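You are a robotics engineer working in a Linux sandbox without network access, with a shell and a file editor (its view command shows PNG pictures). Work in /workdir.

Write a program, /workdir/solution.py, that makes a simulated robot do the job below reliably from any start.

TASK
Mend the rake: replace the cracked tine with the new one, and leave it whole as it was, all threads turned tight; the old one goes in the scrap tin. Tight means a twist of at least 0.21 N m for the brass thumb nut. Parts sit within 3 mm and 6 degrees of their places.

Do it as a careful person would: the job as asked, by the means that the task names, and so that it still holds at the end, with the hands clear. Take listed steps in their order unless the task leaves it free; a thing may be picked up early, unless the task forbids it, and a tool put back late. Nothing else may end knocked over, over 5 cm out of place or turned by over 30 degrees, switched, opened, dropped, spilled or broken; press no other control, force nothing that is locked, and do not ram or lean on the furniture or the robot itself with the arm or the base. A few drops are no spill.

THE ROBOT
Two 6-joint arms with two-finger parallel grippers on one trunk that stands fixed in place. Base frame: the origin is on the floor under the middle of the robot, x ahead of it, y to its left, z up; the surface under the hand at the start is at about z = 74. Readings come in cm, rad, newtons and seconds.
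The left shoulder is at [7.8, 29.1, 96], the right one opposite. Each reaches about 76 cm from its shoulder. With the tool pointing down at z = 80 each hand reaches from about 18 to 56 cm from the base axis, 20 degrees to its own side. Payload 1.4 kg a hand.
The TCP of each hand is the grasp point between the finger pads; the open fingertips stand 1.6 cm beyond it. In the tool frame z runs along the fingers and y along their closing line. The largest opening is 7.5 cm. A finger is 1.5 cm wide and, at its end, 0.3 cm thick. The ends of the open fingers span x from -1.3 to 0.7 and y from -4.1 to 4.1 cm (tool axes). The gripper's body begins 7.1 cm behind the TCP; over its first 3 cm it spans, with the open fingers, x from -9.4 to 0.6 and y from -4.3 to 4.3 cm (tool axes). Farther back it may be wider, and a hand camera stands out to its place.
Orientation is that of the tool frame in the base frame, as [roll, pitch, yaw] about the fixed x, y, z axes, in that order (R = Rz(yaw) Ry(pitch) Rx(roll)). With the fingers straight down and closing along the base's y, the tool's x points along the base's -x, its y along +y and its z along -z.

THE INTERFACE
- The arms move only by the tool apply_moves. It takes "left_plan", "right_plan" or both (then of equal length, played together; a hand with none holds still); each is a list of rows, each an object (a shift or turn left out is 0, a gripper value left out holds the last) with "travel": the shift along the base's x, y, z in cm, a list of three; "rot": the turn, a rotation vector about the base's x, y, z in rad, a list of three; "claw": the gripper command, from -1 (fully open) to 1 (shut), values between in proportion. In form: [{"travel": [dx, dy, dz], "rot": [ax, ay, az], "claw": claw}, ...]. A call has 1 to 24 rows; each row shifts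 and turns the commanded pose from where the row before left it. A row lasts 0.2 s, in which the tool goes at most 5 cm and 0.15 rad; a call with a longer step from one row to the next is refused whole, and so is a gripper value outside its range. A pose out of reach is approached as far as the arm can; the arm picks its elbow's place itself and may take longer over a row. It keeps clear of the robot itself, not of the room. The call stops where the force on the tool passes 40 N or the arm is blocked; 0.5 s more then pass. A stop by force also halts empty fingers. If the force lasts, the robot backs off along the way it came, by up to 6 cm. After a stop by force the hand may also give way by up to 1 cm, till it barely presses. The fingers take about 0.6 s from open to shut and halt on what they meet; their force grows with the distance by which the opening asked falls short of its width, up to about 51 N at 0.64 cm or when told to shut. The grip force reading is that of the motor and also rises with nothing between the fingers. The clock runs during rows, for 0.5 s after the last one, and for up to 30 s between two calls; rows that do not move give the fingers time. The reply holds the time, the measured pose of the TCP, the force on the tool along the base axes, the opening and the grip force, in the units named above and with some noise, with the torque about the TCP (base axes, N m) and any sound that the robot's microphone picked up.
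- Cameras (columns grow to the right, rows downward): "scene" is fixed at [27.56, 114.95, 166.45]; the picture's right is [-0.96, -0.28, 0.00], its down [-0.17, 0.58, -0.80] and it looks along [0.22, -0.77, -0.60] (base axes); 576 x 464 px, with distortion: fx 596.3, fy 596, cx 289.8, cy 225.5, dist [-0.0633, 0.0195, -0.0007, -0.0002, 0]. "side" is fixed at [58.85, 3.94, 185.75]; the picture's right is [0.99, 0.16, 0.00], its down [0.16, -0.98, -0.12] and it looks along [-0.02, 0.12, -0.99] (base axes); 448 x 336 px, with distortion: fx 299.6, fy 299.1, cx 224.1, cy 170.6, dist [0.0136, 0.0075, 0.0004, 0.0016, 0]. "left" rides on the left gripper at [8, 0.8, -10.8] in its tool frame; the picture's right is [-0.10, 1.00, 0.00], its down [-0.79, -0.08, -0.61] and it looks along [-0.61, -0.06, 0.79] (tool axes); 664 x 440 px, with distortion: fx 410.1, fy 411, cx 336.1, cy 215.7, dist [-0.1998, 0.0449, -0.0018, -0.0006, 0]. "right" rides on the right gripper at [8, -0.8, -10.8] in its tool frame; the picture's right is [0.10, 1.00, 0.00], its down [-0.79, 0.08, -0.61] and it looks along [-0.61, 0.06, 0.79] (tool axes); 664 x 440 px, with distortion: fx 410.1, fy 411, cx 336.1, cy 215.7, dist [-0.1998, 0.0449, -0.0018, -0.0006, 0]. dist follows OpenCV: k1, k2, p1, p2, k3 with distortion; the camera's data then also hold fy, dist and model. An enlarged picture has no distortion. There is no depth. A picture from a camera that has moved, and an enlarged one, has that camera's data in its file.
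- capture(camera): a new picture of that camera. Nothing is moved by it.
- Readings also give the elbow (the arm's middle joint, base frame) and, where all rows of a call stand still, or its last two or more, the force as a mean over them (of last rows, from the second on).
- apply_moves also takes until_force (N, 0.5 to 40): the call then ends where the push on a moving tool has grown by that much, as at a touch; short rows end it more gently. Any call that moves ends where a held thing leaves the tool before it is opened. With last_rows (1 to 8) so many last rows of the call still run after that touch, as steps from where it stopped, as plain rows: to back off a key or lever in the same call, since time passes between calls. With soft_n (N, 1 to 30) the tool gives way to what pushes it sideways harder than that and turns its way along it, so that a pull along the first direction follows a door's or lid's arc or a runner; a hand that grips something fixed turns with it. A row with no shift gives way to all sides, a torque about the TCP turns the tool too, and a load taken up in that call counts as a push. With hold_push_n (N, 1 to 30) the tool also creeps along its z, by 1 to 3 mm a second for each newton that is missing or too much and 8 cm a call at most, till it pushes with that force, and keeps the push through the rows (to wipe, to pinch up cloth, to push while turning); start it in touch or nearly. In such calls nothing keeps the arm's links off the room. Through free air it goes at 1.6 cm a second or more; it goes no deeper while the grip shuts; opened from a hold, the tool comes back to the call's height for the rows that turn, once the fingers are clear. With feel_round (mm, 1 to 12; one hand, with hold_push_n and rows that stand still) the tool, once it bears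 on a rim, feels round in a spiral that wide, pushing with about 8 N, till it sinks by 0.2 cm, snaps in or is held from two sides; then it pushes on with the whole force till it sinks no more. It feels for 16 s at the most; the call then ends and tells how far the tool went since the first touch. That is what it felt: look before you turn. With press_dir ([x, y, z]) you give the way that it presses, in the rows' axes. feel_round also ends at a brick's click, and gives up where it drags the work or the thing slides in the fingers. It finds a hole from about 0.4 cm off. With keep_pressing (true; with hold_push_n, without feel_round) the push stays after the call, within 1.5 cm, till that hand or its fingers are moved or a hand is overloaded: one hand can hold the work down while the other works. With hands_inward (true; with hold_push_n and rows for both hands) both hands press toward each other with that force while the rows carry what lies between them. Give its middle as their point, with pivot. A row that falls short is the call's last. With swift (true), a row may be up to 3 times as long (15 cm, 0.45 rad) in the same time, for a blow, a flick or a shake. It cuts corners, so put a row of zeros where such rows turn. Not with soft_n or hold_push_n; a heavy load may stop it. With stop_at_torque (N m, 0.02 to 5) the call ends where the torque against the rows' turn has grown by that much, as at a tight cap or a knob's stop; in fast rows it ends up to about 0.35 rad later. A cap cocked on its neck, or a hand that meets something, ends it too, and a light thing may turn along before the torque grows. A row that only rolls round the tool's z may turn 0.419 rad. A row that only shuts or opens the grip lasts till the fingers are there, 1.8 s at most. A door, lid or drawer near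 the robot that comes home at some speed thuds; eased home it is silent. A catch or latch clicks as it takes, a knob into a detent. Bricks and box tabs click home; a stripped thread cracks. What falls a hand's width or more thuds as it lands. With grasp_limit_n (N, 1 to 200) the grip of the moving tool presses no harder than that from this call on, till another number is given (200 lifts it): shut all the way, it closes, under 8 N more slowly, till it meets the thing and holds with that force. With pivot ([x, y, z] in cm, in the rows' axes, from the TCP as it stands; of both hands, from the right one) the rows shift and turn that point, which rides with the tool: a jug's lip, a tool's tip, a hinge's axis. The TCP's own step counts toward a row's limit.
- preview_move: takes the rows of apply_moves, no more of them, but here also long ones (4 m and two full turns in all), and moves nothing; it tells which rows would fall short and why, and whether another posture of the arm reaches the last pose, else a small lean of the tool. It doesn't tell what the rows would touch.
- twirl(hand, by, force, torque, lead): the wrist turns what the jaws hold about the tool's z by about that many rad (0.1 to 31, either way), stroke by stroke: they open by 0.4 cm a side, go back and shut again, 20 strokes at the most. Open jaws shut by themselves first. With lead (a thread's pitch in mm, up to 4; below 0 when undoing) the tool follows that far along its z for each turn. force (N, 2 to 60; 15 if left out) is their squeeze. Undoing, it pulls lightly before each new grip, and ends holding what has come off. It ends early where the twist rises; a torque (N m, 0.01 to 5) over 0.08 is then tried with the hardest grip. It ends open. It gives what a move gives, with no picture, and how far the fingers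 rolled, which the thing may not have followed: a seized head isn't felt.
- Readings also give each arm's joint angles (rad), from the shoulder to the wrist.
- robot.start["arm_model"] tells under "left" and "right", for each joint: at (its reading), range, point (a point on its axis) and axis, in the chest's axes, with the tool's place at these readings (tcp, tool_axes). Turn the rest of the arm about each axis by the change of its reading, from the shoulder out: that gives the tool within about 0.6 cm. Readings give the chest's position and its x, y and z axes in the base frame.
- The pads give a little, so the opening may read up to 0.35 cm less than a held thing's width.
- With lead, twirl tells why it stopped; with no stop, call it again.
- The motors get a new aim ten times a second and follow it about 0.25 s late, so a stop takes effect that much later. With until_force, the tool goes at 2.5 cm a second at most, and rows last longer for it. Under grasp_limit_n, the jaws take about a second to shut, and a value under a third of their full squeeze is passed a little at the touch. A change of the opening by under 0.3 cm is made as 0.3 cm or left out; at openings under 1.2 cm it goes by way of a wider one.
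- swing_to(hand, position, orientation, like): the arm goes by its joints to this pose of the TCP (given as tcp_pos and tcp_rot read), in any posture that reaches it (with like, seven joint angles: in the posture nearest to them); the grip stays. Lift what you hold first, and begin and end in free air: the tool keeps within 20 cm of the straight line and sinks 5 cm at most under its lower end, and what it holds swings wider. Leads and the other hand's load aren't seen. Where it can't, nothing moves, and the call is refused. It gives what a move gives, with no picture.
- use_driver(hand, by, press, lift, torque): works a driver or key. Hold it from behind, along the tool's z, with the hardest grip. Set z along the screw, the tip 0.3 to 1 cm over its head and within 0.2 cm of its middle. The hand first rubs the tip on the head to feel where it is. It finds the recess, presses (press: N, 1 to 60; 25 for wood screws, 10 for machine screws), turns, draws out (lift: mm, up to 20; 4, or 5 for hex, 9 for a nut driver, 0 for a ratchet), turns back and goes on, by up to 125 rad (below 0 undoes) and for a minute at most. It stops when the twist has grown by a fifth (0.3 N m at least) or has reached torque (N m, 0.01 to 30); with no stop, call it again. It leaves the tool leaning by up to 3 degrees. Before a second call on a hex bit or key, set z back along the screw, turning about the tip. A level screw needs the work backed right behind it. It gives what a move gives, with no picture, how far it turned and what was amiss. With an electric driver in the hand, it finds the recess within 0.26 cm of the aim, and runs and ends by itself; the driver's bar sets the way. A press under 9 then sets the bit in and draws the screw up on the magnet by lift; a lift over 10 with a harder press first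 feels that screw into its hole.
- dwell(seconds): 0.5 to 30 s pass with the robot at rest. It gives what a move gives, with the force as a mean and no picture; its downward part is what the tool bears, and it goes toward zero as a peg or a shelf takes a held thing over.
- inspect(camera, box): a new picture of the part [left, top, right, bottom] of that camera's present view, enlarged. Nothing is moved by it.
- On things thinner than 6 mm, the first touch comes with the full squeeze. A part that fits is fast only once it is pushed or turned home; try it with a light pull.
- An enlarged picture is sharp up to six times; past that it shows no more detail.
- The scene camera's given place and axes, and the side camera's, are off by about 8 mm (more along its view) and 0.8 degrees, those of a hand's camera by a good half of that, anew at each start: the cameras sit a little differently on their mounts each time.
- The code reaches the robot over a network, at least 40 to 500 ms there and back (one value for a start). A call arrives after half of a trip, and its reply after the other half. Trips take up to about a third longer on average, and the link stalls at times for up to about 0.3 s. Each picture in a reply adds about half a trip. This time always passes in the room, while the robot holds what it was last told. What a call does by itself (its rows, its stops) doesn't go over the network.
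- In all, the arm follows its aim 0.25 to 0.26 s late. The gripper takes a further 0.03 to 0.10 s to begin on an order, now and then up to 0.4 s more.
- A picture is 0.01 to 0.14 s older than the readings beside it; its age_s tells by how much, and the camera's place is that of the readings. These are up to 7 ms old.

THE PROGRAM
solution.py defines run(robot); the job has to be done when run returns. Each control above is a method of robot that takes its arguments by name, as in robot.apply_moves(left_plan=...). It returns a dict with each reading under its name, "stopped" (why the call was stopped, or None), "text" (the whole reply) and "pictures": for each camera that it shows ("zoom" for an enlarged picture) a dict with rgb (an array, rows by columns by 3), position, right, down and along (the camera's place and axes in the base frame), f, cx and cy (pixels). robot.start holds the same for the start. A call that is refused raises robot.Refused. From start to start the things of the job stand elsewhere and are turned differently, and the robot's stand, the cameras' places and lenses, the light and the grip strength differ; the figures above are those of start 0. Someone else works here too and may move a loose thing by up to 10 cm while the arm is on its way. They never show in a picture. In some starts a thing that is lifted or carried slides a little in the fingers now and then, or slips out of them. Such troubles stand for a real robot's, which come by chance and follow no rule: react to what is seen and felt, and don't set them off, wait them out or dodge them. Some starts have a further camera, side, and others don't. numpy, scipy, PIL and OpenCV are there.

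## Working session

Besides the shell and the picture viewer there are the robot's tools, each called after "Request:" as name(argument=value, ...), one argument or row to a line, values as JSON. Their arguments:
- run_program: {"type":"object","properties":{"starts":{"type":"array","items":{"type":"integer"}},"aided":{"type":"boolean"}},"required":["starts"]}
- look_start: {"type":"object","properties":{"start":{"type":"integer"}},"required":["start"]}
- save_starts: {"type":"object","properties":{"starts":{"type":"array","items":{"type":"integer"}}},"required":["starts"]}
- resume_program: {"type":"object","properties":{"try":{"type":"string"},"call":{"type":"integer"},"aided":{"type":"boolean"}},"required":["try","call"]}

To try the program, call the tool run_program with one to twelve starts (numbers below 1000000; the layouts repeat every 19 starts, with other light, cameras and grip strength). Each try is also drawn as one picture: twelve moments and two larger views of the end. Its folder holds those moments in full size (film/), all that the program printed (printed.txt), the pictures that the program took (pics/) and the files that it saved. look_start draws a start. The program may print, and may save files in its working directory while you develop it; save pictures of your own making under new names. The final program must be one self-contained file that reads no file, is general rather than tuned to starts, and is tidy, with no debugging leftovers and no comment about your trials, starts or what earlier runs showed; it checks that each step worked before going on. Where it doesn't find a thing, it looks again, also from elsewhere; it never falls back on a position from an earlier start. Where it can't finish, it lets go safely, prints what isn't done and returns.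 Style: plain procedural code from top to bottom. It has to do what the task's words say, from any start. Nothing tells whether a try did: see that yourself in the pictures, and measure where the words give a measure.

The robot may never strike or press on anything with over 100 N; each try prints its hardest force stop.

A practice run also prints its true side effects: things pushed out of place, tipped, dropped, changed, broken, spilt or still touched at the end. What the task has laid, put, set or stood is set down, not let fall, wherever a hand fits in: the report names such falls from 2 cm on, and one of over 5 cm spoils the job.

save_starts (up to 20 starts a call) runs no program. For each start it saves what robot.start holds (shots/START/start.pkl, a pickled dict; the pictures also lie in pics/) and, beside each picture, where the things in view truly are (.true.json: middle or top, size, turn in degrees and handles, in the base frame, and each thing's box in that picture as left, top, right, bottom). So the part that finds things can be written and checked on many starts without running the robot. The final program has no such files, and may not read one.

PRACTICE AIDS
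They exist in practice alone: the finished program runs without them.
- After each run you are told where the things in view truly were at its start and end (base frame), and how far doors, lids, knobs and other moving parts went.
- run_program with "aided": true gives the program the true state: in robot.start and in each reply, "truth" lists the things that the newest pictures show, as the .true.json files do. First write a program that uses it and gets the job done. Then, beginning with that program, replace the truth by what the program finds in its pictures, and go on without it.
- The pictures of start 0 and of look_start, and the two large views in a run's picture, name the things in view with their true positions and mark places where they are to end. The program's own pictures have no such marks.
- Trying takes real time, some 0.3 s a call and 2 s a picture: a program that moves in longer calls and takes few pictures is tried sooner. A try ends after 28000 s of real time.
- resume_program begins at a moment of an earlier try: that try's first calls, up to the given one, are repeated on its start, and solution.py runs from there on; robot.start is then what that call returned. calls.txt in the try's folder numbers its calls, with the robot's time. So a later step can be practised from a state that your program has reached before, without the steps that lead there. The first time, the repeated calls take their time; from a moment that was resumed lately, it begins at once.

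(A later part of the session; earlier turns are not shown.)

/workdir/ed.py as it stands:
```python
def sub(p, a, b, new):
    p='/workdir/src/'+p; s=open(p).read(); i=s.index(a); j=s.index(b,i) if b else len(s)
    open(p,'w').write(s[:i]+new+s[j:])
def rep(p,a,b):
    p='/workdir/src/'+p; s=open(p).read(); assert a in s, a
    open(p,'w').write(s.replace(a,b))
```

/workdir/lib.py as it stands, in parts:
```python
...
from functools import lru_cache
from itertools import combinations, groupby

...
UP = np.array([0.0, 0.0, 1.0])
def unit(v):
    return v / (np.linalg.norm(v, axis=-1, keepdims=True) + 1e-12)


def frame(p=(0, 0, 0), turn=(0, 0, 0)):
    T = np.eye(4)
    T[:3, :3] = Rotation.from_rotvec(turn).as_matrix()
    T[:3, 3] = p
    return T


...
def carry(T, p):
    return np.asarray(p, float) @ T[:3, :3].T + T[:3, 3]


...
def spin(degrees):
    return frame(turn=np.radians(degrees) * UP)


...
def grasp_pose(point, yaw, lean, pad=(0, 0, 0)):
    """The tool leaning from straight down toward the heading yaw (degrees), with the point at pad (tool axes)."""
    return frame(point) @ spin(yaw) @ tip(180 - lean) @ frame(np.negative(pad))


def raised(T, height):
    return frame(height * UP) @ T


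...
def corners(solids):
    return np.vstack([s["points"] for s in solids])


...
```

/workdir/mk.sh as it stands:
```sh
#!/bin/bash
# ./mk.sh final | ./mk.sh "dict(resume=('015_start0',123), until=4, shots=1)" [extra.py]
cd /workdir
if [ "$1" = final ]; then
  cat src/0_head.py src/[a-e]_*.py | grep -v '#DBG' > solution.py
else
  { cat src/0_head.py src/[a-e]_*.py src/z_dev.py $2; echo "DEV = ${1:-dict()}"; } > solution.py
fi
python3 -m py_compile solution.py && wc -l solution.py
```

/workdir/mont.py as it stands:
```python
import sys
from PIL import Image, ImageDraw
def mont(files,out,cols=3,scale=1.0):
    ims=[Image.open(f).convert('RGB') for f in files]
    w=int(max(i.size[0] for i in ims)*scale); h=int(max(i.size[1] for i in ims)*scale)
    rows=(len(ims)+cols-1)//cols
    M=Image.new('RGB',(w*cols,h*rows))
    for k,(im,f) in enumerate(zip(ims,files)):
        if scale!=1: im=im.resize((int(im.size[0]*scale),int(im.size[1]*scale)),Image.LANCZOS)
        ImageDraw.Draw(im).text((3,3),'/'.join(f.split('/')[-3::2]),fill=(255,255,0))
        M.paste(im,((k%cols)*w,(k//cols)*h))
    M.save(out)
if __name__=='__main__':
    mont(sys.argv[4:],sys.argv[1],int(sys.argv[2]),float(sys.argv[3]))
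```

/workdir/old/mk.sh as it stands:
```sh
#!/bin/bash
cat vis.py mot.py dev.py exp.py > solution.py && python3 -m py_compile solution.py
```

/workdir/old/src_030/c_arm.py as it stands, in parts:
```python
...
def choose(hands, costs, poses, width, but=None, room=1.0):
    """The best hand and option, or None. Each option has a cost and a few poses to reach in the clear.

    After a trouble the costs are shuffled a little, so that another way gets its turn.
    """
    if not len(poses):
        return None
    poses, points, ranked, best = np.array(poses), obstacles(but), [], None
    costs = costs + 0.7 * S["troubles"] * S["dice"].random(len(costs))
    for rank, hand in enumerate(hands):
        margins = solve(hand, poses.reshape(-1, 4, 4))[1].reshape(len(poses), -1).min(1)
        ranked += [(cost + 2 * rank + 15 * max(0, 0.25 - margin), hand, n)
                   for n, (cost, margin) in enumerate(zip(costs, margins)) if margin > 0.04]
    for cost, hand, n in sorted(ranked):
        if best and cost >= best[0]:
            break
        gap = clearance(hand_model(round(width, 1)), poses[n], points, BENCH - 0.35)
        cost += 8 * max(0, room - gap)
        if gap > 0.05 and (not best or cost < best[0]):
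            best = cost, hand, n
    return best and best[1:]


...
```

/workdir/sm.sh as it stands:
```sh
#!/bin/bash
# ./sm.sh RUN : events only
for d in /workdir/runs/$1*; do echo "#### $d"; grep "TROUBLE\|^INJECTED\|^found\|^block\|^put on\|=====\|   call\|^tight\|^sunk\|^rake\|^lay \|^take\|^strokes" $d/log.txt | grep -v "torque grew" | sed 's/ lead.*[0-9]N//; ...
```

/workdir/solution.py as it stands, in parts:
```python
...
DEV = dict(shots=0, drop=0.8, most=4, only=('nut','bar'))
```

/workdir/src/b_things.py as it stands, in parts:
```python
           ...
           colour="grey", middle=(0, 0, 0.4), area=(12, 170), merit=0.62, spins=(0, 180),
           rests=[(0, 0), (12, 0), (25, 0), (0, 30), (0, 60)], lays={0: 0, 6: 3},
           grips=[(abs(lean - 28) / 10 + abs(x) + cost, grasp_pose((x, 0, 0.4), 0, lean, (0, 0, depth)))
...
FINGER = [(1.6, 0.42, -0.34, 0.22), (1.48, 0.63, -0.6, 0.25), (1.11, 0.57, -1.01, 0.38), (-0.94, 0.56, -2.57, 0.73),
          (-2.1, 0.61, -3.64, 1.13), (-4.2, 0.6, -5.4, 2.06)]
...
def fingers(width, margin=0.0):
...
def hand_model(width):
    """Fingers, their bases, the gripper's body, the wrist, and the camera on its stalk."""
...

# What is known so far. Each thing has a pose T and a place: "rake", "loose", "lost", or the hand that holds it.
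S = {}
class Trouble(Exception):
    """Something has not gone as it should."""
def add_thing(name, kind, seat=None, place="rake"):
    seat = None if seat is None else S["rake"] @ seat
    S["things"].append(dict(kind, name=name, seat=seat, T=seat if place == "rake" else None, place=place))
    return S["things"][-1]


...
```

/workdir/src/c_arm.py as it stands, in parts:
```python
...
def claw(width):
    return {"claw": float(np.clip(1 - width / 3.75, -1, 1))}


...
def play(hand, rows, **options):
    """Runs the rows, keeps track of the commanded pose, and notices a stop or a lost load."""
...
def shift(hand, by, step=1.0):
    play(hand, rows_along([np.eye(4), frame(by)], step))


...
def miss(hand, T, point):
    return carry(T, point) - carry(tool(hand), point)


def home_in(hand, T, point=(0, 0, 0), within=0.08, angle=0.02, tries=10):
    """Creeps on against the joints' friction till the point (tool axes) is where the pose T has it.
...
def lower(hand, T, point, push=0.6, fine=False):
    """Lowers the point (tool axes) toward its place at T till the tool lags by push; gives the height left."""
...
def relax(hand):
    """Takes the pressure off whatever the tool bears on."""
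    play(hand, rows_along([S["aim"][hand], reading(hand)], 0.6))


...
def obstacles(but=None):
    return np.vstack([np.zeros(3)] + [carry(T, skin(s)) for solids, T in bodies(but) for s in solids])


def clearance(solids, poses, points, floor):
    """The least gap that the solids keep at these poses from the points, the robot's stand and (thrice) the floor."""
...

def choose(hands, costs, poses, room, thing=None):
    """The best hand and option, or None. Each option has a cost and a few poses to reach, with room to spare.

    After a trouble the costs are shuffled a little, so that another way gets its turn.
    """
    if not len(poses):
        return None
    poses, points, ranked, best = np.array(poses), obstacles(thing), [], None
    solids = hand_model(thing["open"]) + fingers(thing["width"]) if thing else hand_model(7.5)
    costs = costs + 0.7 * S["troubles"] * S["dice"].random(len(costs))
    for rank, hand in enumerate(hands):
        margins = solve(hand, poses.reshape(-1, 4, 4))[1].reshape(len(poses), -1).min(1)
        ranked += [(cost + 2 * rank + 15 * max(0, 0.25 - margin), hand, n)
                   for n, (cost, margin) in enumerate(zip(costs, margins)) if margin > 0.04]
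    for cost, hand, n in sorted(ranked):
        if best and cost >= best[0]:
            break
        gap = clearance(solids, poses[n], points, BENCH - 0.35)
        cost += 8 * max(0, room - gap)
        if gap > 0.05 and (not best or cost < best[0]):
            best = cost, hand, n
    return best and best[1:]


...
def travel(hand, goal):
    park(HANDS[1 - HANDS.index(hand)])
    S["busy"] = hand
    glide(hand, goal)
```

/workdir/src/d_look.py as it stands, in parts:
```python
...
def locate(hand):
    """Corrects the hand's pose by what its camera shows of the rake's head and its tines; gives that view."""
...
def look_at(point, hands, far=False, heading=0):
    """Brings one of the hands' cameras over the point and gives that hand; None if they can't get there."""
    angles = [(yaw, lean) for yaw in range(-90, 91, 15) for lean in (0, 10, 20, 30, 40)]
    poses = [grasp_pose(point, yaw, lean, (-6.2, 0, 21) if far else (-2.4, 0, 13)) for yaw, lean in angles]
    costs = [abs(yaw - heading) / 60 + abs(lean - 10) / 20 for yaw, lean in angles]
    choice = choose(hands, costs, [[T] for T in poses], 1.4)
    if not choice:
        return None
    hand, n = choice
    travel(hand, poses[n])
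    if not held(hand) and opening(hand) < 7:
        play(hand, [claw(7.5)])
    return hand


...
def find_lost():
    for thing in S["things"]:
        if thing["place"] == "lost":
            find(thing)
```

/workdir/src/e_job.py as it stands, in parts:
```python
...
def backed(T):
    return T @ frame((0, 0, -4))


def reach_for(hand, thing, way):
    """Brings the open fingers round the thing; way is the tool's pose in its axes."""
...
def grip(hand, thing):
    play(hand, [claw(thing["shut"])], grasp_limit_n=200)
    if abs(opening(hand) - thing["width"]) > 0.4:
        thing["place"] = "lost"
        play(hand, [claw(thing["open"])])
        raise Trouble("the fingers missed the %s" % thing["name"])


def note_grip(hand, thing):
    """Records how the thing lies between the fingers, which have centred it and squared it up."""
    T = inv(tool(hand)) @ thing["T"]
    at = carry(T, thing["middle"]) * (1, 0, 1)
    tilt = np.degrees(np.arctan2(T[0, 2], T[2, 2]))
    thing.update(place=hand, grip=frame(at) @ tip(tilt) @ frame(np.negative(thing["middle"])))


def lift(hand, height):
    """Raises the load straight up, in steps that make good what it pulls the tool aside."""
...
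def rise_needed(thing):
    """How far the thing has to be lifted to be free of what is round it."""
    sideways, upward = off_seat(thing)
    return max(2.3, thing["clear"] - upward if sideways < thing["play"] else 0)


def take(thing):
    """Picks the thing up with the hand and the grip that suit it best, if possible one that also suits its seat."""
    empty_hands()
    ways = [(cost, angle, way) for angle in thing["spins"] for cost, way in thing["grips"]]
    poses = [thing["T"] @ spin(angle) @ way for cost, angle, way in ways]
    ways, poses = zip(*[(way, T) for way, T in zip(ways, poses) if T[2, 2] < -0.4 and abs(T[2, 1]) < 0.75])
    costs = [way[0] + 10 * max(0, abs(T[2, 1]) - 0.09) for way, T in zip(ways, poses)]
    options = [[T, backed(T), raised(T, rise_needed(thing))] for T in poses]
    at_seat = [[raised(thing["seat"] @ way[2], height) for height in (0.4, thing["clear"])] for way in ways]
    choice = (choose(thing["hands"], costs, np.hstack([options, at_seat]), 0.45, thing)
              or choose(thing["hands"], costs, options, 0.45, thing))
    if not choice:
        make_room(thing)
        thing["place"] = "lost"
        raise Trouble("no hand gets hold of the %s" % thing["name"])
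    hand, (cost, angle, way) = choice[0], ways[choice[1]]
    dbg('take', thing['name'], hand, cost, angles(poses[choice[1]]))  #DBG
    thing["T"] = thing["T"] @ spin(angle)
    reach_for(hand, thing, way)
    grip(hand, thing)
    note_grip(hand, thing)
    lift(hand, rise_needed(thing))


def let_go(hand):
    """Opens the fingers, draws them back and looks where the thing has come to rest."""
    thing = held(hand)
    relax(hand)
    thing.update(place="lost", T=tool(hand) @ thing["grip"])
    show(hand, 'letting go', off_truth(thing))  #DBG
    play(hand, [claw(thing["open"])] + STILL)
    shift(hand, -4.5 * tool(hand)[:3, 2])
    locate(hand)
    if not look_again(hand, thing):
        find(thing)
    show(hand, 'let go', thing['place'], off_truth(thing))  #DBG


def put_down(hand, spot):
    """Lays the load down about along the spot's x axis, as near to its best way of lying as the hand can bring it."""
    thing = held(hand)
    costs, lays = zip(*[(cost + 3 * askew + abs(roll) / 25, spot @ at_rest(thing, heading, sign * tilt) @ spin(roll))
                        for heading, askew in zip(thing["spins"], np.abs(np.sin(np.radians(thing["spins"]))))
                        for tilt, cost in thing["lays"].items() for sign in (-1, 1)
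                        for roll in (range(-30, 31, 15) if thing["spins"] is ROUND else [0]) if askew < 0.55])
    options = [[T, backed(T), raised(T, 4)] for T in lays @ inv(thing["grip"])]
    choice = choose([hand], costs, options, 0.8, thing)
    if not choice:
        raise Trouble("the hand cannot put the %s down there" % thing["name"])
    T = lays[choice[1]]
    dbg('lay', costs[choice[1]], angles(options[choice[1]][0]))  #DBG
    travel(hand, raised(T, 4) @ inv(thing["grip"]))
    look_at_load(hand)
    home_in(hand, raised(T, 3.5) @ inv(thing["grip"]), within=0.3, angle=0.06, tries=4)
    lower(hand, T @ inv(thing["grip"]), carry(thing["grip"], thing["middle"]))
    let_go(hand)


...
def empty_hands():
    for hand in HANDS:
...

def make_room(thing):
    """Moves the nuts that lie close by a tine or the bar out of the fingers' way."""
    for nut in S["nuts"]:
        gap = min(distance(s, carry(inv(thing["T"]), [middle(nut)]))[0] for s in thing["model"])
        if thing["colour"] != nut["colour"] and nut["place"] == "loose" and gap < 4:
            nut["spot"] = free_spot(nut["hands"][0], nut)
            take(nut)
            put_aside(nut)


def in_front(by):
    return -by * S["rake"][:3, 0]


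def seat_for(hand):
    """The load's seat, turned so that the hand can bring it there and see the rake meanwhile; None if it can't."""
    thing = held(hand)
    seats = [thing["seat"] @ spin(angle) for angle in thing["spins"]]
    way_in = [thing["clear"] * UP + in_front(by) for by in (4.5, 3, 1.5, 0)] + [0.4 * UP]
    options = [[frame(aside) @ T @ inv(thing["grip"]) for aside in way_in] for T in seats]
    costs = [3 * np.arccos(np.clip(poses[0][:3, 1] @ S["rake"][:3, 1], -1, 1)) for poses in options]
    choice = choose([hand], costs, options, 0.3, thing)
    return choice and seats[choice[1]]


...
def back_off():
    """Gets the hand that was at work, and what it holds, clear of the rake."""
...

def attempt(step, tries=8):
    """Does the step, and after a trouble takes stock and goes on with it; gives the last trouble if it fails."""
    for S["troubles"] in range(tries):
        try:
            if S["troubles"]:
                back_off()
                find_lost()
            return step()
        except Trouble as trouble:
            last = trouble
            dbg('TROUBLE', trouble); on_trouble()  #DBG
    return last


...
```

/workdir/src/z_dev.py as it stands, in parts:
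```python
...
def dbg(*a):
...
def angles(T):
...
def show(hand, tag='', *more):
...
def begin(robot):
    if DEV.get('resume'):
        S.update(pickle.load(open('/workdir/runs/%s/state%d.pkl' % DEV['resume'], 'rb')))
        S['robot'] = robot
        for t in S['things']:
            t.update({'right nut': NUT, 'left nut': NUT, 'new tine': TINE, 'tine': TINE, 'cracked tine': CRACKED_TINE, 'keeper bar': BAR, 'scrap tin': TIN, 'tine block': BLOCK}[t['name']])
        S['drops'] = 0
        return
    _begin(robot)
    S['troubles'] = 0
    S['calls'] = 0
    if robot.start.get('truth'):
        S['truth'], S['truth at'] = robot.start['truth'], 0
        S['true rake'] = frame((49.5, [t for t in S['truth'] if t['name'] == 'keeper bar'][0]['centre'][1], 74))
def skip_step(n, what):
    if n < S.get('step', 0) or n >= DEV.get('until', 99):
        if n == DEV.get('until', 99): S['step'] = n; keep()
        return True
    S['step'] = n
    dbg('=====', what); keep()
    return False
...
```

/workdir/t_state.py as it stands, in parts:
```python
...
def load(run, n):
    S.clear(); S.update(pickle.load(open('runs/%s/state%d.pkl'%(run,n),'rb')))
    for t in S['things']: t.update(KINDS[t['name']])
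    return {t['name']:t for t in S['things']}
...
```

```bash
cd /workdir && W=170 ./sm.sh 033 | grep -v "^strokes\|=====\|^block\|^rake\|^put on\|found scrap\|   call\|found new\|take .* tine"; for s in 23 30 32; do grep "^found\|INJ" runs/033_start$s/log.txt | cut -c1-150 | uniq; done
```

```text
#### /workdir/runs/033_start20
lay 0.00 ([40.70 -2.14 76.32] yaw 129.41 lean 20.19)
INJECTED DROP right nut [41.38 -2.26 82.47] 1.99
TROUBLE the right nut slipped out of the fingers
found right nut loose 
lay 0.00 ([40.30 14.56 76.20] yaw 66.61 lean 19.73)
take keeper bar left 0.00 ([49.45 5.64 79.14] yaw -90.36 lean 28.00)
lay 0.00 ([34.71 15.72 75.70] yaw -90.00 lean 28.12)
lay 3.52 ([58.12 -22.15 77.12] yaw -100.48 lean 22.52)
sunk c399 t779 [48.91 2.27 80.72] (0 0) -0.09 [-0.02 -0.05 0.09] 
take keeper bar left 0.00 ([34.76 15.70 75.60] yaw -90.04 lean 28.04)
sunk c471 t869 [49.59 5.66 79.25] (0 0) -0.01 [-0.07 0.03 0.01] 
take left nut left 0.00 ([40.28 14.41 76.22] yaw 66.08 lean 20.03)
sunk c519 t939 [48.89 14.99 81.38] (0 0) -0.08 [0.01 -0.00 0.08] 
tight (0.61) 0.03 
take right nut right 12.00 ([39.01 -4.73 75.65] yaw 123.11 lean 39.70)
lay 11.52 ([41.03 -2.89 76.08] yaw 119.41 lean 51.03)
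INJECTED DROP right nut [40.62 -1.56 78.50] 2.02
TROUBLE the right nut slipped out of the fingers
found right nut loose 
take right nut right 4.00 ([39.95 -1.66 76.81] yaw 120.92 lean 29.61)
INJECTED DROP right nut [49.54 -4.88 79.95] 2.83
TROUBLE the held thing left the tool
sunk c737 t1362 [48.16 -4.91 80.48] (0 0) 0.10 [-0.11 -0.12 -0.10] 
tight (0.53) 0.03 
#### /workdir/runs/033_start23
lay 0.00 ([41.07 -3.25 76.25] yaw 127.97 lean 20.46)
lay 0.00 ([40.33 14.45 76.23] yaw 66.42 lean 19.98)
take keeper bar left 0.00 ([49.64 5.69 79.14] yaw -89.34 lean 28.00)
lay 0.00 ([34.54 15.56 75.72] yaw -90.00 lean 28.02)
lay 3.60 ([58.73 -21.89 77.15] yaw -83.72 lean 25.97)
sunk c415 t839 [49.16 2.28 80.61] (0 0) -0.06 [-0.09 -0.06 0.06] 
take keeper bar left 0.00 ([34.50 15.64 75.66] yaw -89.84 lean 27.81)
INJECTED DROP keeper bar [48.78 4.87 85.23] 2.27
TROUBLE the keeper bar slipped out of the fingers
found keeper bar loose 
take right nut right 1.00 ([40.47 -3.01 76.18] yaw -2.82 lean 29.63)
lay 0.00 ([38.41 -3.59 76.09] yaw 130.11 lean 30.45)
INJECTED DROP right nut [36.63 -4.94 82.16] 2.02
TROUBLE the right nut slipped out of the fingers
found right nut loose 
take left nut left 0.00 ([39.82 14.78 76.23] yaw 8.45 lean 20.33)
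lay 0.60 ([37.40 14.54 76.28] yaw 49.59 lean 20.68)
TROUBLE no hand gets hold of the keeper bar
found keeper bar loose 
TROUBLE no hand gets hold of the keeper bar
found keeper bar loose 
TROUBLE no hand gets hold of the keeper bar
found keeper bar loose 
TROUBLE no hand gets hold of the keeper bar
found keeper bar loose 
TROUBLE no hand gets hold of the keeper bar
found keeper bar loose 
TROUBLE no hand gets hold of the keeper bar
#### /workdir/runs/033_start26
lay 0.00 ([40.74 -11.04 76.33] yaw 119.34 lean 20.22)
lay 0.00 ([40.61 15.05 76.34] yaw 67.55 lean 19.76)
take keeper bar left 0.00 ([49.68 6.10 79.14] yaw -90.98 lean 28.00)
lay 0.00 ([31.24 23.56 75.68] yaw -90.00 lean 27.34)
lay 5.00 ([39.15 2.24 78.56] yaw 80.90 lean 1.15)
found cracked tine loose 
sunk c489 t1007 [48.83 2.67 80.85] (0 0) -0.01 [-0.03 -0.06 0.01] 
take keeper bar left 0.00 ([31.38 23.55 75.56] yaw -90.06 lean 28.06)
sunk c557 t1104 [49.62 6.18 79.38] (0 0) 0.03 [-0.04 0.03 -0.03] 
take left nut left 0.00 ([40.76 14.96 76.29] yaw 71.85 lean 19.51)
sunk c609 t1186 [48.87 15.40 81.40] (0 0) 0.04 [0.04 0.04 -0.04] 
tight (0.51) 0.04 
take right nut right 0.00 ([41.11 -11.04 76.25] yaw 118.81 lean 19.75)
sunk c780 t1548 [48.87 -4.58 81.50] (0 0) -0.06 [-0.01 0.03 0.06] 
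tight (0.48) 0.00 
#### /workdir/runs/033_start28
lay 0.00 ([40.91 -15.37 76.16] yaw 113.57 lean 20.22)
lay 0.00 ([40.54 4.69 76.27] yaw 54.51 lean 19.89)
INJECTED DROP left nut [47.75 5.15 82.52] 2.09
TROUBLE the left nut slipped out of the fingers
found left nut loose 
take keeper bar left 2.80 ([49.80 -2.12 79.03] yaw -90.50 lean 36.00)
lay 0.00 ([28.66 15.58 75.51] yaw -90.00 lean 36.17)
lay 3.60 ([58.34 -30.26 77.25] yaw 83.80 lean 26.60)
sunk c419 t944 [49.24 -7.76 80.65] (0 0) -0.11 [-0.12 0.01 0.11] 
take keeper bar left 0.80 ([28.89 13.69 75.51] yaw -89.87 lean 35.99)
INJECTED DROP keeper bar [32.29 10.41 79.36] 2.35
TROUBLE the keeper bar slipped out of the fingers
found keeper bar loose 
take keeper bar left 0.80 ([29.04 13.71 75.57] yaw -91.26 lean 35.92)
INJECTED DROP keeper bar [37.87 5.55 81.44] 2.26
TROUBLE the keeper bar slipped out of the fingers
found keeper bar loose 
take keeper bar left 1.60 ([35.63 9.36 76.76] yaw -92.10 lean 51.15)
lay 0.00 ([28.66 1.16 75.32] yaw -90.00 lean 44.33)
take keeper bar left 0.80 ([29.08 0.73 75.51] yaw -90.14 lean 36.24)
sunk c623 t1318 [49.82 -4.04 79.28] (0 0) 0.06 [-0.03 0.01 -0.06] 
take left nut left 13.00 ([35.08 5.55 75.61] yaw -105.54 lean 29.81)
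lay 12.52 ([39.96 4.25 75.96] yaw 44.51 lean 50.40)
take left nut left 4.00 ([41.27 5.73 76.36] yaw 45.54 lean 37.42)
sunk c693 t1446 [48.57 4.89 80.84] (0 0) 0.13 [-0.08 0.17 -0.13] 
tight (0.51) 0.02 
take right nut right 0.00 ([41.26 -15.39 76.26] yaw 114.11 lean 19.71)
sunk c864 t1848 [49.18 -14.85 81.79] (0 0) 0.50 [-0.12 -0.11 -0.50] 
sunk c877 t1867 [49.03 -14.83 81.23] (-0.15 0) -0.09 [0.04 -0.14 0.09] 
tight (0.52) 0.00 
#### /workdir/runs/033_start30
lay 0.00 ([41.35 -0.50 76.18] yaw 130.54 lean 20.01)
lay 0.00 ([40.80 19.42 76.09] yaw 73.92 lean 20.19)
INJECTED DROP left nut [47.76 19.89 82.39] 2.08
TROUBLE the left nut slipped out of the fingers
TROUBLE the left nut is nowhere to be seen
#### /workdir/runs/033_start31
lay 0.00 ([41.15 -14.47 76.28] yaw 114.51 lean 20.29)
lay 0.00 ([40.21 4.86 76.34] yaw 54.49 lean 19.79)
take keeper bar left 2.00 ([49.48 -2.09 79.14] yaw -90.57 lean 28.00)
lay 0.00 ([34.96 8.06 75.53] yaw -90.00 lean 28.12)
INJECTED DROP keeper bar [35.03 5.26 81.85] 2.34
TROUBLE the keeper bar slipped out of the fingers
found keeper bar loose 
lay 3.52 ([58.02 -30.34 77.44] yaw 99.37 lean 24.11)
sunk c405 t830 [48.73 -7.52 80.71] (0 0) -0.08 [-0.10 -0.02 0.08] 
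take keeper bar left 0.80 ([34.69 6.42 75.50] yaw -92.59 lean 36.05)
INJECTED DROP keeper bar [41.75 -0.70 82.34] 2.24
TROUBLE the keeper bar slipped out of the fingers
found keeper bar loose 
take keeper bar left 0.80 ([39.58 1.47 76.91] yaw -90.35 lean 30.14)
lay 0.00 ([33.16 6.21 75.58] yaw -90.00 lean 35.42)
take keeper bar left 0.80 ([33.18 6.25 75.49] yaw -89.86 lean 36.16)
sunk c571 t1080 [49.47 -3.74 79.26] (0 0) 0.10 [-0.07 0.00 -0.10] 
take left nut left 0.00 ([40.27 4.69 76.25] yaw 56.25 lean 20.11)
sunk c606 t1136 [48.59 5.29 81.37] (0 0) 0.05 [0.03 0.04 -0.05] 
tight (0.61) 0.08 
take right nut right 0.00 ([41.62 -14.61 76.26] yaw 112.63 lean 20.00)
INJECTED DROP right nut [41.76 -15.93 79.90] 2.03
TROUBLE the right nut slipped out of the fingers
found right nut loose 
take right nut right 13.00 ([40.83 -21.44 75.61] yaw -45.55 lean 29.93)
lay 13.12 ([38.23 -8.98 75.94] yaw 112.63 lean 50.53)
INJECTED DROP right nut [33.63 -13.54 88.26] 2.03
TROUBLE the right nut slipped out of the fingers
found right nut loose 
take right nut right 13.00 ([39.13 -3.10 75.52] yaw 109.36 lean 29.67)
lay 13.03 ([40.15 -18.00 76.11] yaw -52.62 lean 49.79)
found right nut loose 
take right nut right 3.00 ([42.54 -18.49 76.50] yaw -52.25 lean 40.49)
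sunk c861 t1632 [48.18 -14.92 81.42] (0 0) 0.42 [-0.13 0.18 -0.42] 
sunk c872 t1645 [47.85 -14.66 81.34] (-0.15 0) 0.26 [-0.22 -0.18 -0.26] 
sunk c894 t1672 [48.06 -14.76 80.79] (0.15 0) -0.29 [-0.54 -0.00 0.29] 
tight (0.55) 0.04 
#### /workdir/runs/033_start32
lay 0.00 ([41.13 1.67 76.37] yaw 132.72 lean 20.04)
lay 0.00 ([40.49 15.03 76.13] yaw 67.29 lean 19.67)
take keeper bar left 0.00 ([49.71 6.18 79.14] yaw -89.85 lean 28.00)
lay 0.00 ([35.08 16.18 75.43] yaw -90.00 lean 27.76)
lay 3.52 ([38.87 -9.91 77.15] yaw 90.38 lean 23.53)
sunk c420 t829 [49.12 2.79 80.63] (0 0) -0.02 [-0.08 -0.11 0.02] 
take keeper bar left 0.00 ([35.10 16.27 75.64] yaw -89.92 lean 27.92)
TROUBLE the keeper bar slipped out of the fingers
found keeper bar loose 
take keeper bar left 0.00 ([34.79 16.31 75.71] yaw -90.63 lean 27.99)
INJECTED DROP keeper bar [39.80 12.07 81.00] 2.24
TROUBLE the keeper bar slipped out of the fingers
found keeper bar loose 
take keeper bar left 2.00 ([37.12 12.63 75.71] yaw -90.02 lean 27.94)
INJECTED DROP keeper bar [49.63 5.49 85.25] 2.34
TROUBLE the keeper bar slipped out of the fingers
found keeper bar loose 
#### /workdir/runs/033_start35
lay 0.00 ([40.74 -4.78 76.24] yaw 126.66 lean 19.76)
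lay 0.00 ([40.18 15.15 76.20] yaw 67.32 lean 19.96)
take keeper bar left 0.00 ([49.40 6.31 79.14] yaw -89.87 lean 28.00)
lay 0.00 ([34.58 16.20 75.53] yaw -90.00 lean 27.79)
lay 4.12 ([59.28 -9.89 76.95] yaw -90.26 lean 24.76)
sunk c421 t954 [48.79 2.96 80.59] (0 0) -0.12 [-0.11 -0.09 0.12] 
take keeper bar left 0.00 ([34.69 16.33 75.60] yaw -89.88 lean 28.15)
sunk c488 t1059 [49.58 6.33 79.24] (0 0) 0.00 [-0.03 0.11 -0.00] 
take left nut left 0.00 ([40.15 14.94 76.29] yaw 64.77 lean 19.59)
INJECTED DROP left nut [49.50 15.51 79.97] 2.90
TROUBLE the held thing left the tool
INJECTED DROP left nut [45.24 14.28 82.65] 2.09
TROUBLE the left nut slipped out of the fingers
found left nut loose 
take left nut left 0.00 ([37.42 14.38 76.27] yaw 39.89 lean 19.39)
sunk c576 t1215 [48.80 15.65 81.35] (0 0) -0.01 [0.02 0.02 0.01] 
tight (0.47) 0.05 
take right nut right 0.00 ([41.11 -4.63 76.22] yaw 126.72 lean 20.17)
sunk c750 t1608 [48.95 -4.34 81.12] (0 0) -0.07 [0.01 -0.01 0.07] 
tight (0.49) 0.00 
found new tine loose {true [37.2, -11.0, 78.8] yaw -68.0 tilt 0 err [0.29 0.01 -0.27] tilt 0 age 0}
found scrap tin loose {true [58.5, -21.0, 75.5] yaw -90.0 tilt 0 err [0.11 0.14 -0.10] tilt 1 age 0}
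INJECTED DROP keeper bar [48.78 4.87 85.23] 2.27
found keeper bar loose {true [43.8, 4.6, 75.2] yaw -89.0 tilt 147 err [-0.06 0.06 0.04] tilt 36 age 0}
INJECTED DROP right nut [36.63 -4.94 82.16] 2.02
found right nut loose {true [31.0, -9.7, 74.8] yaw 136.0 tilt 180 err [-0.02 0.02 0.06] tilt 180 age 0}
found keeper bar loose {true [43.9, 4.7, 74.4] yaw -90.0 tilt 180 err [-0.13 -0.03 0.11] tilt 0 age 0}
found keeper bar loose {true [43.9, 4.7, 74.4] yaw -90.0 tilt 180 err [-0.09 -0.04 0.07] tilt 0 age 0}
found keeper bar loose {true [43.9, 4.7, 74.4] yaw -90.0 tilt 180 err [-0.11 -0.02 0.09] tilt 0 age 0}
found keeper bar loose {true [43.9, 4.7, 74.4] yaw -90.0 tilt 180 err [-0.11 -0.04 0.11] tilt 1 age 0}
found keeper bar loose {true [43.9, 4.7, 74.4] yaw -90.0 tilt 180 err [-0.07 -0.04 0.05] tilt 0 age 0}
found new tine loose {true [39.7, -11.4, 78.8] yaw -59.0 tilt 0 err [-0.20 0.02 0.16] tilt 1 age 0}
found scrap tin loose {true [58.5, -16.0, 75.5] yaw -90.0 tilt 0 err [-0.04 -0.01 0.18] tilt 1 age 0}
INJECTED DROP left nut [47.76 19.89 82.39] 2.08
found new tine loose {true [56.9, -16.0, 78.8] yaw -64.0 tilt 0 err [-0.01 -0.66 -0.31] tilt 1 age 0}
found scrap tin loose {true [38.8, -11.2, 75.5] yaw -100.0 tilt 0 err [-0.21 -0.10 0.19] tilt 0 age 0}
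found keeper bar loose {true [34.7, 15.2, 74.4] yaw -91.0 tilt 0 err [-0.12 -0.03 0.07] tilt 1 age 0}
INJECTED DROP keeper bar [39.80 12.07 81.00] 2.24
found keeper bar loose {true [37.0, 13.5, 74.4] yaw -90.0 tilt 0 err [-0.07 -0.01 0.07] tilt 0 age 0}
INJECTED DROP keeper bar [49.63 5.49 85.25] 2.34
found keeper bar loose {true [44.1, 4.4, 75.6] yaw -90.0 tilt 90 err [1.04 0.07 0.31] tilt 50 age 0}
```

```bash
cd /workdir && a=$(ls runs/033_start23/n*locate* | tail -1); b=$(ls runs/033_start32/n*locate* | tail -3); c=$(ls runs/033_start23/n*recognise* | tail -1); d=$(ls runs/033_start32/n*recognise* | tail -2); python3 mont.py v/a.jpg 2 1 $a $c $b $(echo $d | cut -d' ' -f1); tail -32 runs/033_start32/log.txt | cut -c1-200
```

```text
     home c524 t995 [37.27 12.63 75.77] lead [-0.47 0.16 -0.18] F (2.70 -0.20 4.00) Tz -0.08 w 4.79 0N [-0.08 0.07 -0.10] [0.00 0.00 -0.00]
     home c525 t996 [37.23 12.71 75.78] lead [-0.60 0.14 -0.19] F (2.60 -0.60 2.90) Tz -0.02 w 4.79 0N [-0.05 -0.00 -0.11] [0.00 0.00 -0.00]
reached c525 t996 [37.23 12.71 75.78] lead [-0.60 0.14 -0.19] F (2.60 -0.60 2.90) Tz -0.02 w 4.79 0N keeper bar [-0.05 -0.00 -0.11] {true [37.0, 13.5, 74.4] yaw -90.0 tilt 0 err [-0.00 0.06 0.04] tilt
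  lift c527 t999 [36.42 12.93 75.98] lead [0.21 -0.09 0.60] F (2.60 -0.30 -3.00) Tz 0.01 w 3.14 48N [0.00 0.00 2.30] [0.00 -0.00 -0.00] {true [37.0, 13.5, 74.4] yaw -90.0 tilt 0 err [-0.80 0.28 0.24] 
  lift c528 t1000 [36.59 12.89 76.92] lead [0.55 -0.21 0.67] F (0.10 0.50 -1.90) Tz 0.00 w 3.14 48N [0.65 -0.20 2.11] [-0.57 -1.29 0.11] {true [37.0, 13.5, 74.4] yaw -90.0 tilt 0 err [-0.62 0.23 1.18]
  lift c529 t1002 [37.05 12.77 78.05] lead [0.42 -0.21 0.55] F (0.80 0.20 -2.10) Tz -0.01 w 3.14 49N [0.48 -0.16 1.17] [-0.51 -1.14 0.02] {true [37.0, 13.5, 74.4] yaw -90.0 tilt 0 err [-0.15 0.10 2.30
put on keeper bar left ([49.71 4.21 79.26] yaw -89.85 lean 28.57)
      [143 locate] share 0.87 n 117 x [-0.10 -0.16 0.01] [-0.20 0.06 -0.09]
      [144 look_at_load] share 0.75 n 135 x [-0.11 -0.03 -0.18] [-2.36 -0.06 -0.38]
hover c532 t1006 [45.09 4.44 86.48] lead [0.16 -0.16 0.41] F (-6.30 3.10 -2.10) Tz 0.06 w 3.14 49N True {true [44.8, 5.2, 84.9] yaw -90.0 tilt 2 err [-0.05 0.03 0.05] tilt 2 age 0}
     home c533 t1008 [45.21 4.28 86.42] lead [0.23 -0.24 0.45] F (-2.70 1.30 -1.80) Tz -0.03 w 3.14 49N [0.11 -0.10 0.08] [1.78 -0.43 0.16]
     home c534 t1010 [45.31 4.13 86.47] lead [0.22 -0.19 0.39] F (3.90 -1.20 -0.40) Tz -0.04 w 3.14 48N [0.02 0.03 0.02] [0.42 0.22 0.07]
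INJECTED DROP keeper bar [49.63 5.49 85.25] 2.34
   call 536 apply_moves the held thing left the tool ()
TROUBLE the keeper bar slipped out of the fingers
KEEP at call 536 cpu 44
      [145 locate] share 0.91 n 239 x [-0.06 -0.02 0.07] [-0.09 -0.01 0.03]
      [146 recognise] share 0.48 n 91 x [-0.43 0.36 -0.32] [1.58 1.50 1.18]
      [147 recognise] share 0.30 n 56 x [0.00 0.01 -0.02] [0.50 2.18 0.02]
      [148 recognise] share 0.34 n 64 x [-0.00 0.01 -0.63] [0.29 0.85 -0.14]
      [149 recognise] share 0.27 n 49 x [-0.18 -0.07 -0.54] [-11.12 0.69 0.26]
      [150 recognise] share 0.19 n 37 x [-0.05 0.01 -0.48] [-1.68 0.07 -0.05]
      [151 recognise] share 0.25 n 52 x [-0.10 0.03 -0.33] [0.12 2.96 0.15]
      [152 recognise] share 0.22 n 51 x [0.14 -0.29 0.78] [0.13 -2.01 -0.02]
      [153 recognise] share 0.22 n 53 x [-0.00 -0.30 0.23] [-0.64 -1.75 -0.73]
      [154 recognise] share 0.22 n 53 x [-0.08 -0.31 -0.38] [-0.74 -1.04 -0.85]
      [155 recognise] share 0.22 n 53 x [-0.17 -0.32 -0.97] [-0.85 -0.52 -0.88]
      [156 recognise] share 0.37 n 82 x [-0.03 0.31 1.08] [-1.45 8.10 -0.57]
      [157 recognise] share 0.94 n 80 x [-0.00 0.25 0.33] [-0.98 -9.91 -0.12]
found keeper bar loose {true [44.1, 4.4, 75.6] yaw -90.0 tilt 90 err [1.04 0.07 0.31] tilt 50 age 0}
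      [158 locate] share 0.85 n 98 x [-0.02 -0.05 -0.02] [-0.02 0.09 -0.10]
free spot [34.68 15.48 74.00] 0.15
```

View /workdir/v/a.jpg

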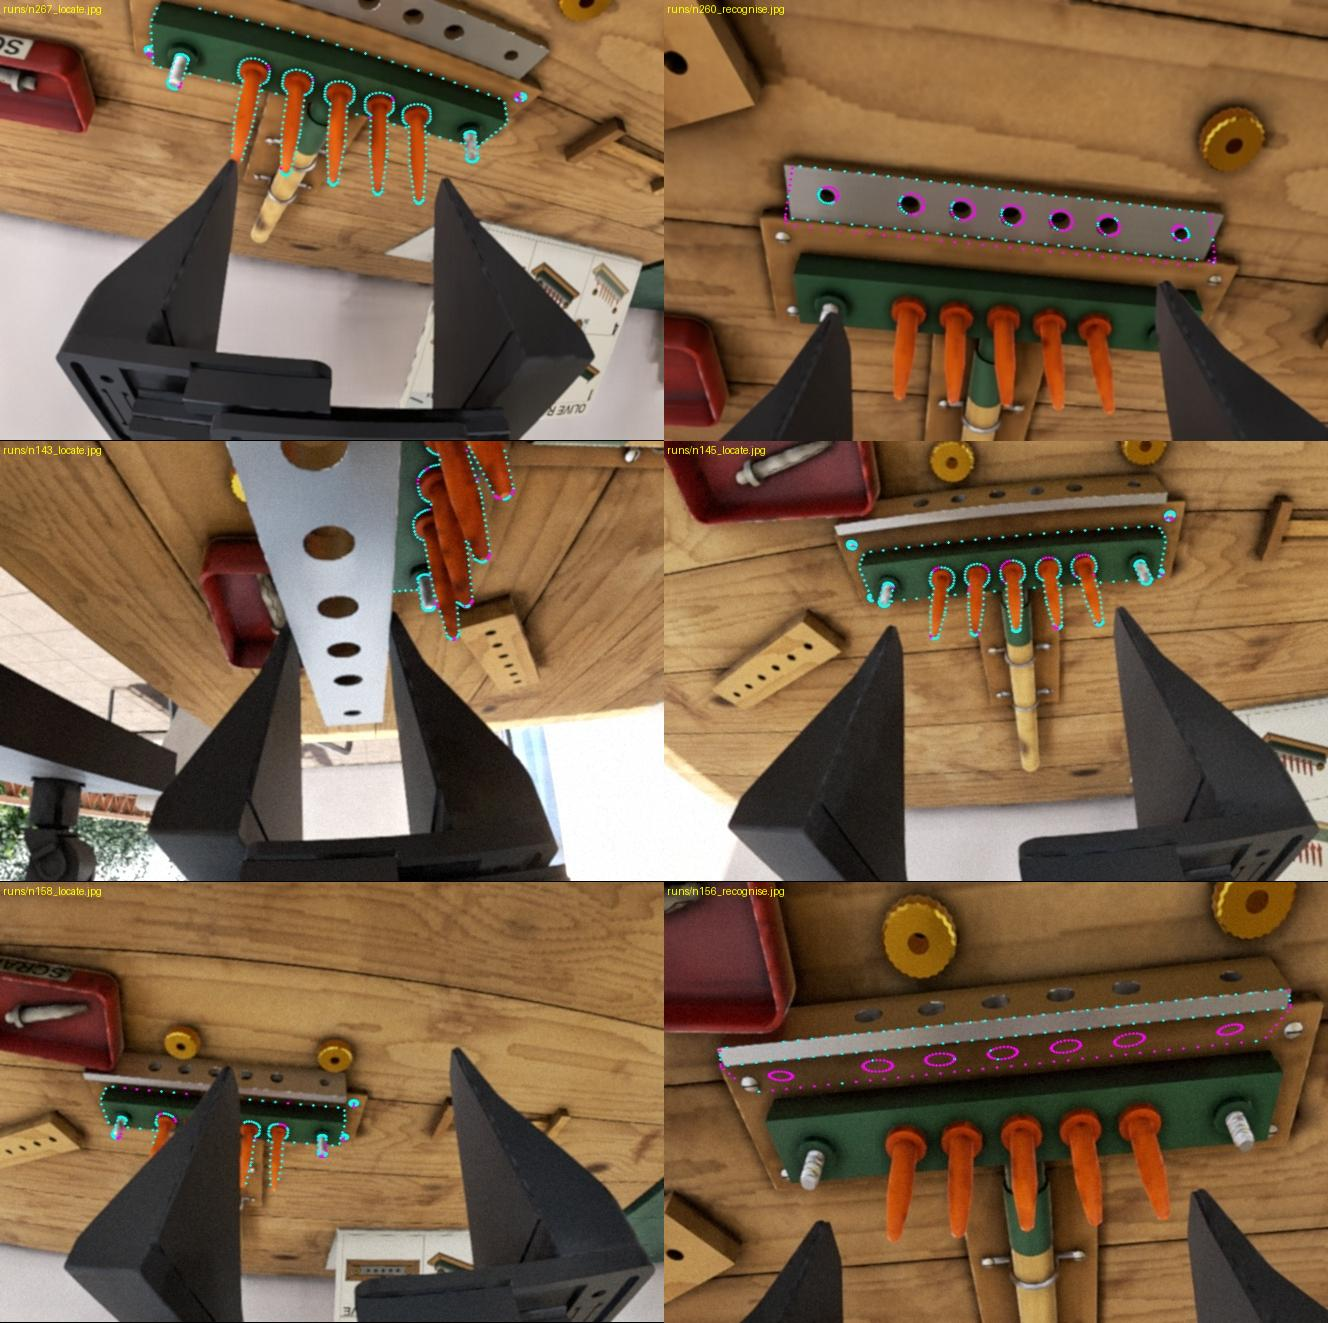

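```bash
cd /workdir && for d in runs/02[4-9]* runs/03[0-3]*; do [ -f $d/log.txt ] && grep -A30 "   call.*stopped in row.*held thing" $d/log.txt | grep "   call.*stopped in row.*held\|^found" | cut -c1-120 | sed "s|^|$(basename $d) |"; done
```

```text
025_start13    call 627 apply_moves stopped in row 24 (right hand): the held thing left the tool; the commanded pose is now the meas
025_start16    call 644 apply_moves stopped in row 13 (right hand): the held thing left the tool; the commanded pose is now the meas
025_start2    call 272 apply_moves stopped in row 4 (left hand): the held thing left the tool; the commanded pose is now the measur
025_start7    call 389 apply_moves stopped in row 17 (left hand): the held thing left the tool; the commanded pose is now the measu
025_start7    call 638 apply_moves stopped in row 13 (right hand): the held thing left the tool; the commanded pose is now the meas
027_start9    call 653 apply_moves stopped in row 23 (right hand): the held thing left the tool; the commanded pose is now the meas
027_start9 found right nut loose {true [40.5, -15.2, 74.8] yaw -4.0 tilt 0 err [-2.16 -5.47 0.08] tilt 180 age 15}
028_start10    call 264 apply_moves stopped in row 4 (left hand): the held thing left the tool; the commanded pose is now the measur
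028_start10 found left nut loose {true [40.7, 14.8, 74.8] yaw 52.0 tilt 0 err [0.00 -0.02 -0.01] tilt 1 age 0}
028_start10    call 420 apply_moves stopped in row 4 (left hand): the held thing left the tool; the commanded pose is now the measur
028_start10 found keeper bar loose {true [35.6, 15.2, 74.4] yaw -88.0 tilt 0 err [-0.05 0.03 0.03] tilt 1 age 0}
028_start10    call 679 apply_moves stopped in row 4 (right hand): the held thing left the tool; the commanded pose is now the measu
028_start10 found right nut loose {true [40.5, -5.0, 74.8] yaw 15.0 tilt 0 err [0.18 0.02 -0.18] tilt 0 age 0}
028_start12    call 570 apply_moves stopped in row 16 (left hand): the held thing left the tool; the commanded pose is now the measu
028_start16    call 232 apply_moves stopped in row 6 (left hand): the held thing left the tool; the commanded pose is now the measur
028_start16 found left nut loose {true [48.7, 14.5, 79.7] yaw -31.0 tilt 62 err [0.11 0.01 -0.07] tilt 63 age 0}
028_start17    call 121 apply_moves stopped in row 5 (right hand): the held thing left the tool; the commanded pose is now the measu
028_start17 found right nut loose {true [40.6, -5.2, 74.8] yaw 50.0 tilt 0 err [-0.03 0.03 0.10] tilt 1 age 0}
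028_start2    call 267 apply_moves stopped in row 15 (left hand): the held thing left the tool; the commanded pose is now the measu
028_start2 found left nut loose {true [38.6, 14.5, 74.8] yaw 172.0 tilt 180 err [-0.01 0.07 0.15] tilt 180 age 0}
030_start2    call 515 apply_moves stopped in row 22 (left hand): the held thing left the tool; the commanded pose is now the measu
030_start2 found left nut loose {true [40.6, 14.9, 74.8] yaw 41.0 tilt 0 err [-3.39 -0.61 -0.01] tilt 179 age 13}
030_start2    call 581 apply_moves stopped in row 4 (left hand): the held thing left the tool; the commanded pose is now the measur
030_start2 found left nut loose {true [39.1, 17.5, 74.8] yaw 122.0 tilt 0 err [-0.02 0.04 0.05] tilt 0 age 0}
030_start9    call 271 apply_moves stopped in row 8 (left hand): the held thing left the tool; the commanded pose is now the measur
030_start9 found left nut loose {true [43.9, 0.4, 74.8] yaw 161.0 tilt 180 err [-0.06 0.09 0.14] tilt 180 age 0}
033_start32    call 449 apply_moves stopped in row 4 (left hand): the held thing left the tool; the commanded pose is now the measur
033_start32 found keeper bar loose {true [34.7, 15.2, 74.4] yaw -91.0 tilt 0 err [-0.12 -0.03 0.07] tilt 1 age 0}
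```

```bash
cd /workdir && python3 - <<'E'
from ed import *
rep('c_arm.py','''    solids = hand_model(thing["open"]) + fingers(thing["width"]) if thing else hand_model(7.5)
''','')
rep('c_arm.py','obstacles(thing), [], None','obstacles(but), [], None')
rep('c_arm.py','def choose(hands, costs, poses, room, thing=None):','def choose(hands, costs, poses, solids, room, but=None):')
rep('c_arm.py','''    """The best hand and option, or None. Each option has a cost and a few poses to reach, with room to spare.
''','''    """The best hand and option, or None. Each option has a cost and a few poses to reach with room for the solids.
''')
rep('b_things.py','''# What is known so far.''','''def hand_round(thing):
    """The room that the hand takes as it shuts on the thing or lets it go."""
    return hand_model(thing["open"]) + fingers(thing["width"])


# What is known so far.''')
rep('d_look.py','[[T] for T in poses], 1.4)','[[T] for T in poses], hand_model(7.5), 1.4)')
sub('e_job.py','def take(thing):','def let_go(hand):','''def drag_clear(thing):
    """Sets the shut fingertips on top of the thing and drags it a little toward where there is more room."""
    for nut in S["nuts"]:
        if nut["place"] == "loose":
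            nut["place"] = "lost"  # it may be pushed along
    own, points, end = carry(thing["T"], corners(thing["model"])), obstacles(thing), (0, 0, FINGER[0][0])
    top, points = own[own[:, 2] > own[:, 2].max() - 0.2].mean(0), points[points[:, 2] > own[:, 2].min() + 0.3]
    drags = []
    for pull in [carry(spin(heading), (length, 0, 0)) for heading in range(0, 360, 30) for length in (2.5, 5)]:
        gap = clearance(thing["model"], [frame(part * pull) @ thing["T"] for part in (0.5, 1)], points, 0)
        cost = np.linalg.norm(top + pull - carry(S["rake"], thing["aside"])) / 3 - 6 * min(gap, 1.5)
        drags += [(cost + lean / 30 + abs(yaw) / 90, grasp_pose(top, yaw, lean, end), pull)
                  for yaw in range(-90, 91, 30) for lean in (10, 30, 50)]
    options = [[T, raised(T, 3), frame(pull) @ T] for cost, T, pull in drags]
    choice = choose(thing["hands"], [drag[0] for drag in drags], options, hand_model(0), 0.5, thing)
    if choice:
        hand, (cost, T, pull) = choice[0], drags[choice[1]]
        dbg('drag', thing['name'], hand, cost, angles(T), pull)  #DBG
        play(hand, [claw(0)])
        travel(hand, raised(T, 3))
        locate(hand)
        home_in(hand, raised(T, 1.5), end, within=0.15, tries=5)
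        lower(hand, T, end, push=1.0)
        show(hand, 'pressing', miss(hand, T, end))  #DBG
        thing.update(place="lost", T=frame(pull) @ thing["T"])
        shift(hand, pull + unit(pull), 0.5)
        show(hand, 'dragged', miss(hand, T, end))  #DBG
        relax(hand)
        shift(hand, 4 * UP)


def plan_grip(thing):
    """The hand, spin and grip that suit the thing best, if possible also at its seat; None if there are none."""
    plans, costs, options = [], [], []
    for angle, (cost, way) in product(thing["spins"], thing["grips"]):
        turn = spin(angle)
        T = thing["T"] @ turn @ way
        if T[2, 2] < -0.4 and abs(T[2, 1]) < 0.7:
            plans.append((turn, way))
            costs.append(cost + 10 * max(0, abs(T[2, 1]) - 0.09))
            options.append([T, backed(T), raised(T, rise_needed(thing))]
                           + [raised(thing["seat"] @ way, height) for height in (0.4, thing["clear"])])
    for count in (5, 3):
        choice = choose(thing["hands"], costs, [poses[:count] for poses in options], hand_round(thing), 0.45, thing)
        if choice:
            dbg('take', thing['name'], choice[0], costs[choice[1]], angles(options[choice[1]][0]))  #DBG
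            return choice[0], *plans[choice[1]]
    return None


def take(thing):
    """Picks the thing up; where no grip fits, or after two misses, it drags it to another place for the next try."""
    empty_hands()
    thing["misses"] += 1
    plan = (thing["place"] == "rake" or thing["misses"] % 3) and plan_grip(thing)
    if not plan:
        if thing["place"] == "loose":
            drag_clear(thing)
        thing["place"] = "lost"
        raise Trouble("no hand gets hold of the %s" % thing["name"])
    hand, turn, way = plan
    thing["T"] = thing["T"] @ turn
    reach_for(hand, thing, way)
    grip(hand, thing)
    note_grip(hand, thing)
    thing["misses"] = 0
    lift(hand, rise_needed(thing))


''')
sub('e_job.py','def make_room(thing):','def in_front(by):','')
rep('e_job.py','choose([hand], costs, options, 0.8, thing)','choose([hand], costs, options, hand_round(thing), 0.8, thing)')
rep('e_job.py','choose([hand], costs, options, 0.3, thing)','choose([hand], costs, options, hand_round(thing), 0.3, thing)')
rep('e_job.py','def attempt(step, tries=8):','def attempt(step, tries=10):')
rep('0_head.py','combinations, groupby','combinations, groupby, product')
rep('b_things.py','''    S["things"].append(dict(kind, name=name, seat=seat, T=seat if place == "rake" else None, place=place))''','''    S["things"].append(dict(kind, name=name, seat=seat, T=seat if place == "rake" else None, place=place, misses=0))''')
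rep('b_things.py','rests=[(0, 0), (12, 0), (25, 0), (0, 30), (0, 60)]','rests=[(0, 0), (12, 0), (25, 0), (0, 30), (0, 60), (0, 90)]')
rep('z_dev.py',"        S['drops'] = 0\n","            t.setdefault('misses', 0)\n        S['drops'] = 0\n        S['step'] = DEV.get('step', S['step'])\n")
rep('z_dev.py',"def skip_step(n, what):","""_attempt = attempt
def attempt(step, *a):
    if DEV.get('resume') and any(t['place'] == 'lost' for t in S['things']) and not S.get('resumed'):
        S['resumed'] = True
        S['troubles'] = 1; back_off(); find_lost()
    return _attempt(step, *a)
def skip_step(n, what):""")
E
sed -i "s/    for t in S\['things'\]: t.update(KINDS\[t\['name'\]\])/    for t in S['things']: t.update(KINDS[t['name']], misses=0)/" t_state.py
./mk.sh final && cp solution.py lib.py && python3 t_state.py; ls runs/033_start23/*.pkl runs/033_start32/*.pkl
```

```text
1683 solution.py
    031_start9 right [39 -18 79] yaw -15 lean 44 elbow 2.60 margin 0.46
2.9423210620880127
   grip at [0.33 0.   3.39]
    031_start0 right [64 -7 79] yaw -3 lean 40 elbow 1.06 margin 0.38
2.2273778915405273
   grip at [-0.28  0.    2.58]
    031_start13 right [54 -16 82] yaw -1 lean 45 elbow 1.94 margin 1.12
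3.576904535293579
   grip at [-0.21  0.    4.59]
[[-0.87 -0.49  0.   49.61]
 [ 0.49 -0.87  0.    2.78]
 [ 0.    0.    1.   75.8 ]
 [ 0.    0.    0.    1.  ]] 0.04963278770446777
runs/033_start23/state0.pkl
runs/033_start23/state151.pkl
runs/033_start23/state22.pkl
runs/033_start23/state289.pkl
runs/033_start23/state327.pkl
runs/033_start23/state372.pkl
runs/033_start23/state428.pkl
runs/033_start23/state453.pkl
runs/033_start23/state483.pkl
runs/033_start23/state525.pkl
runs/033_start23/state547.pkl
runs/033_start23/state571.pkl
runs/033_start23/state595.pkl
runs/033_start23/state620.pkl
runs/033_start23/state649.pkl
runs/033_start32/state0.pkl
runs/033_start32/state155.pkl
runs/033_start32/state23.pkl
runs/033_start32/state294.pkl
runs/033_start32/state333.pkl
runs/033_start32/state378.pkl
runs/033_start32/state433.pkl
runs/033_start32/state449.pkl
runs/033_start32/state491.pkl
runs/033_start32/state536.pkl
```

```bash
cd /workdir && ./mk.sh "dict(resume=('033_start23',453), until=7)"
```

```text
1846 solution.py
```

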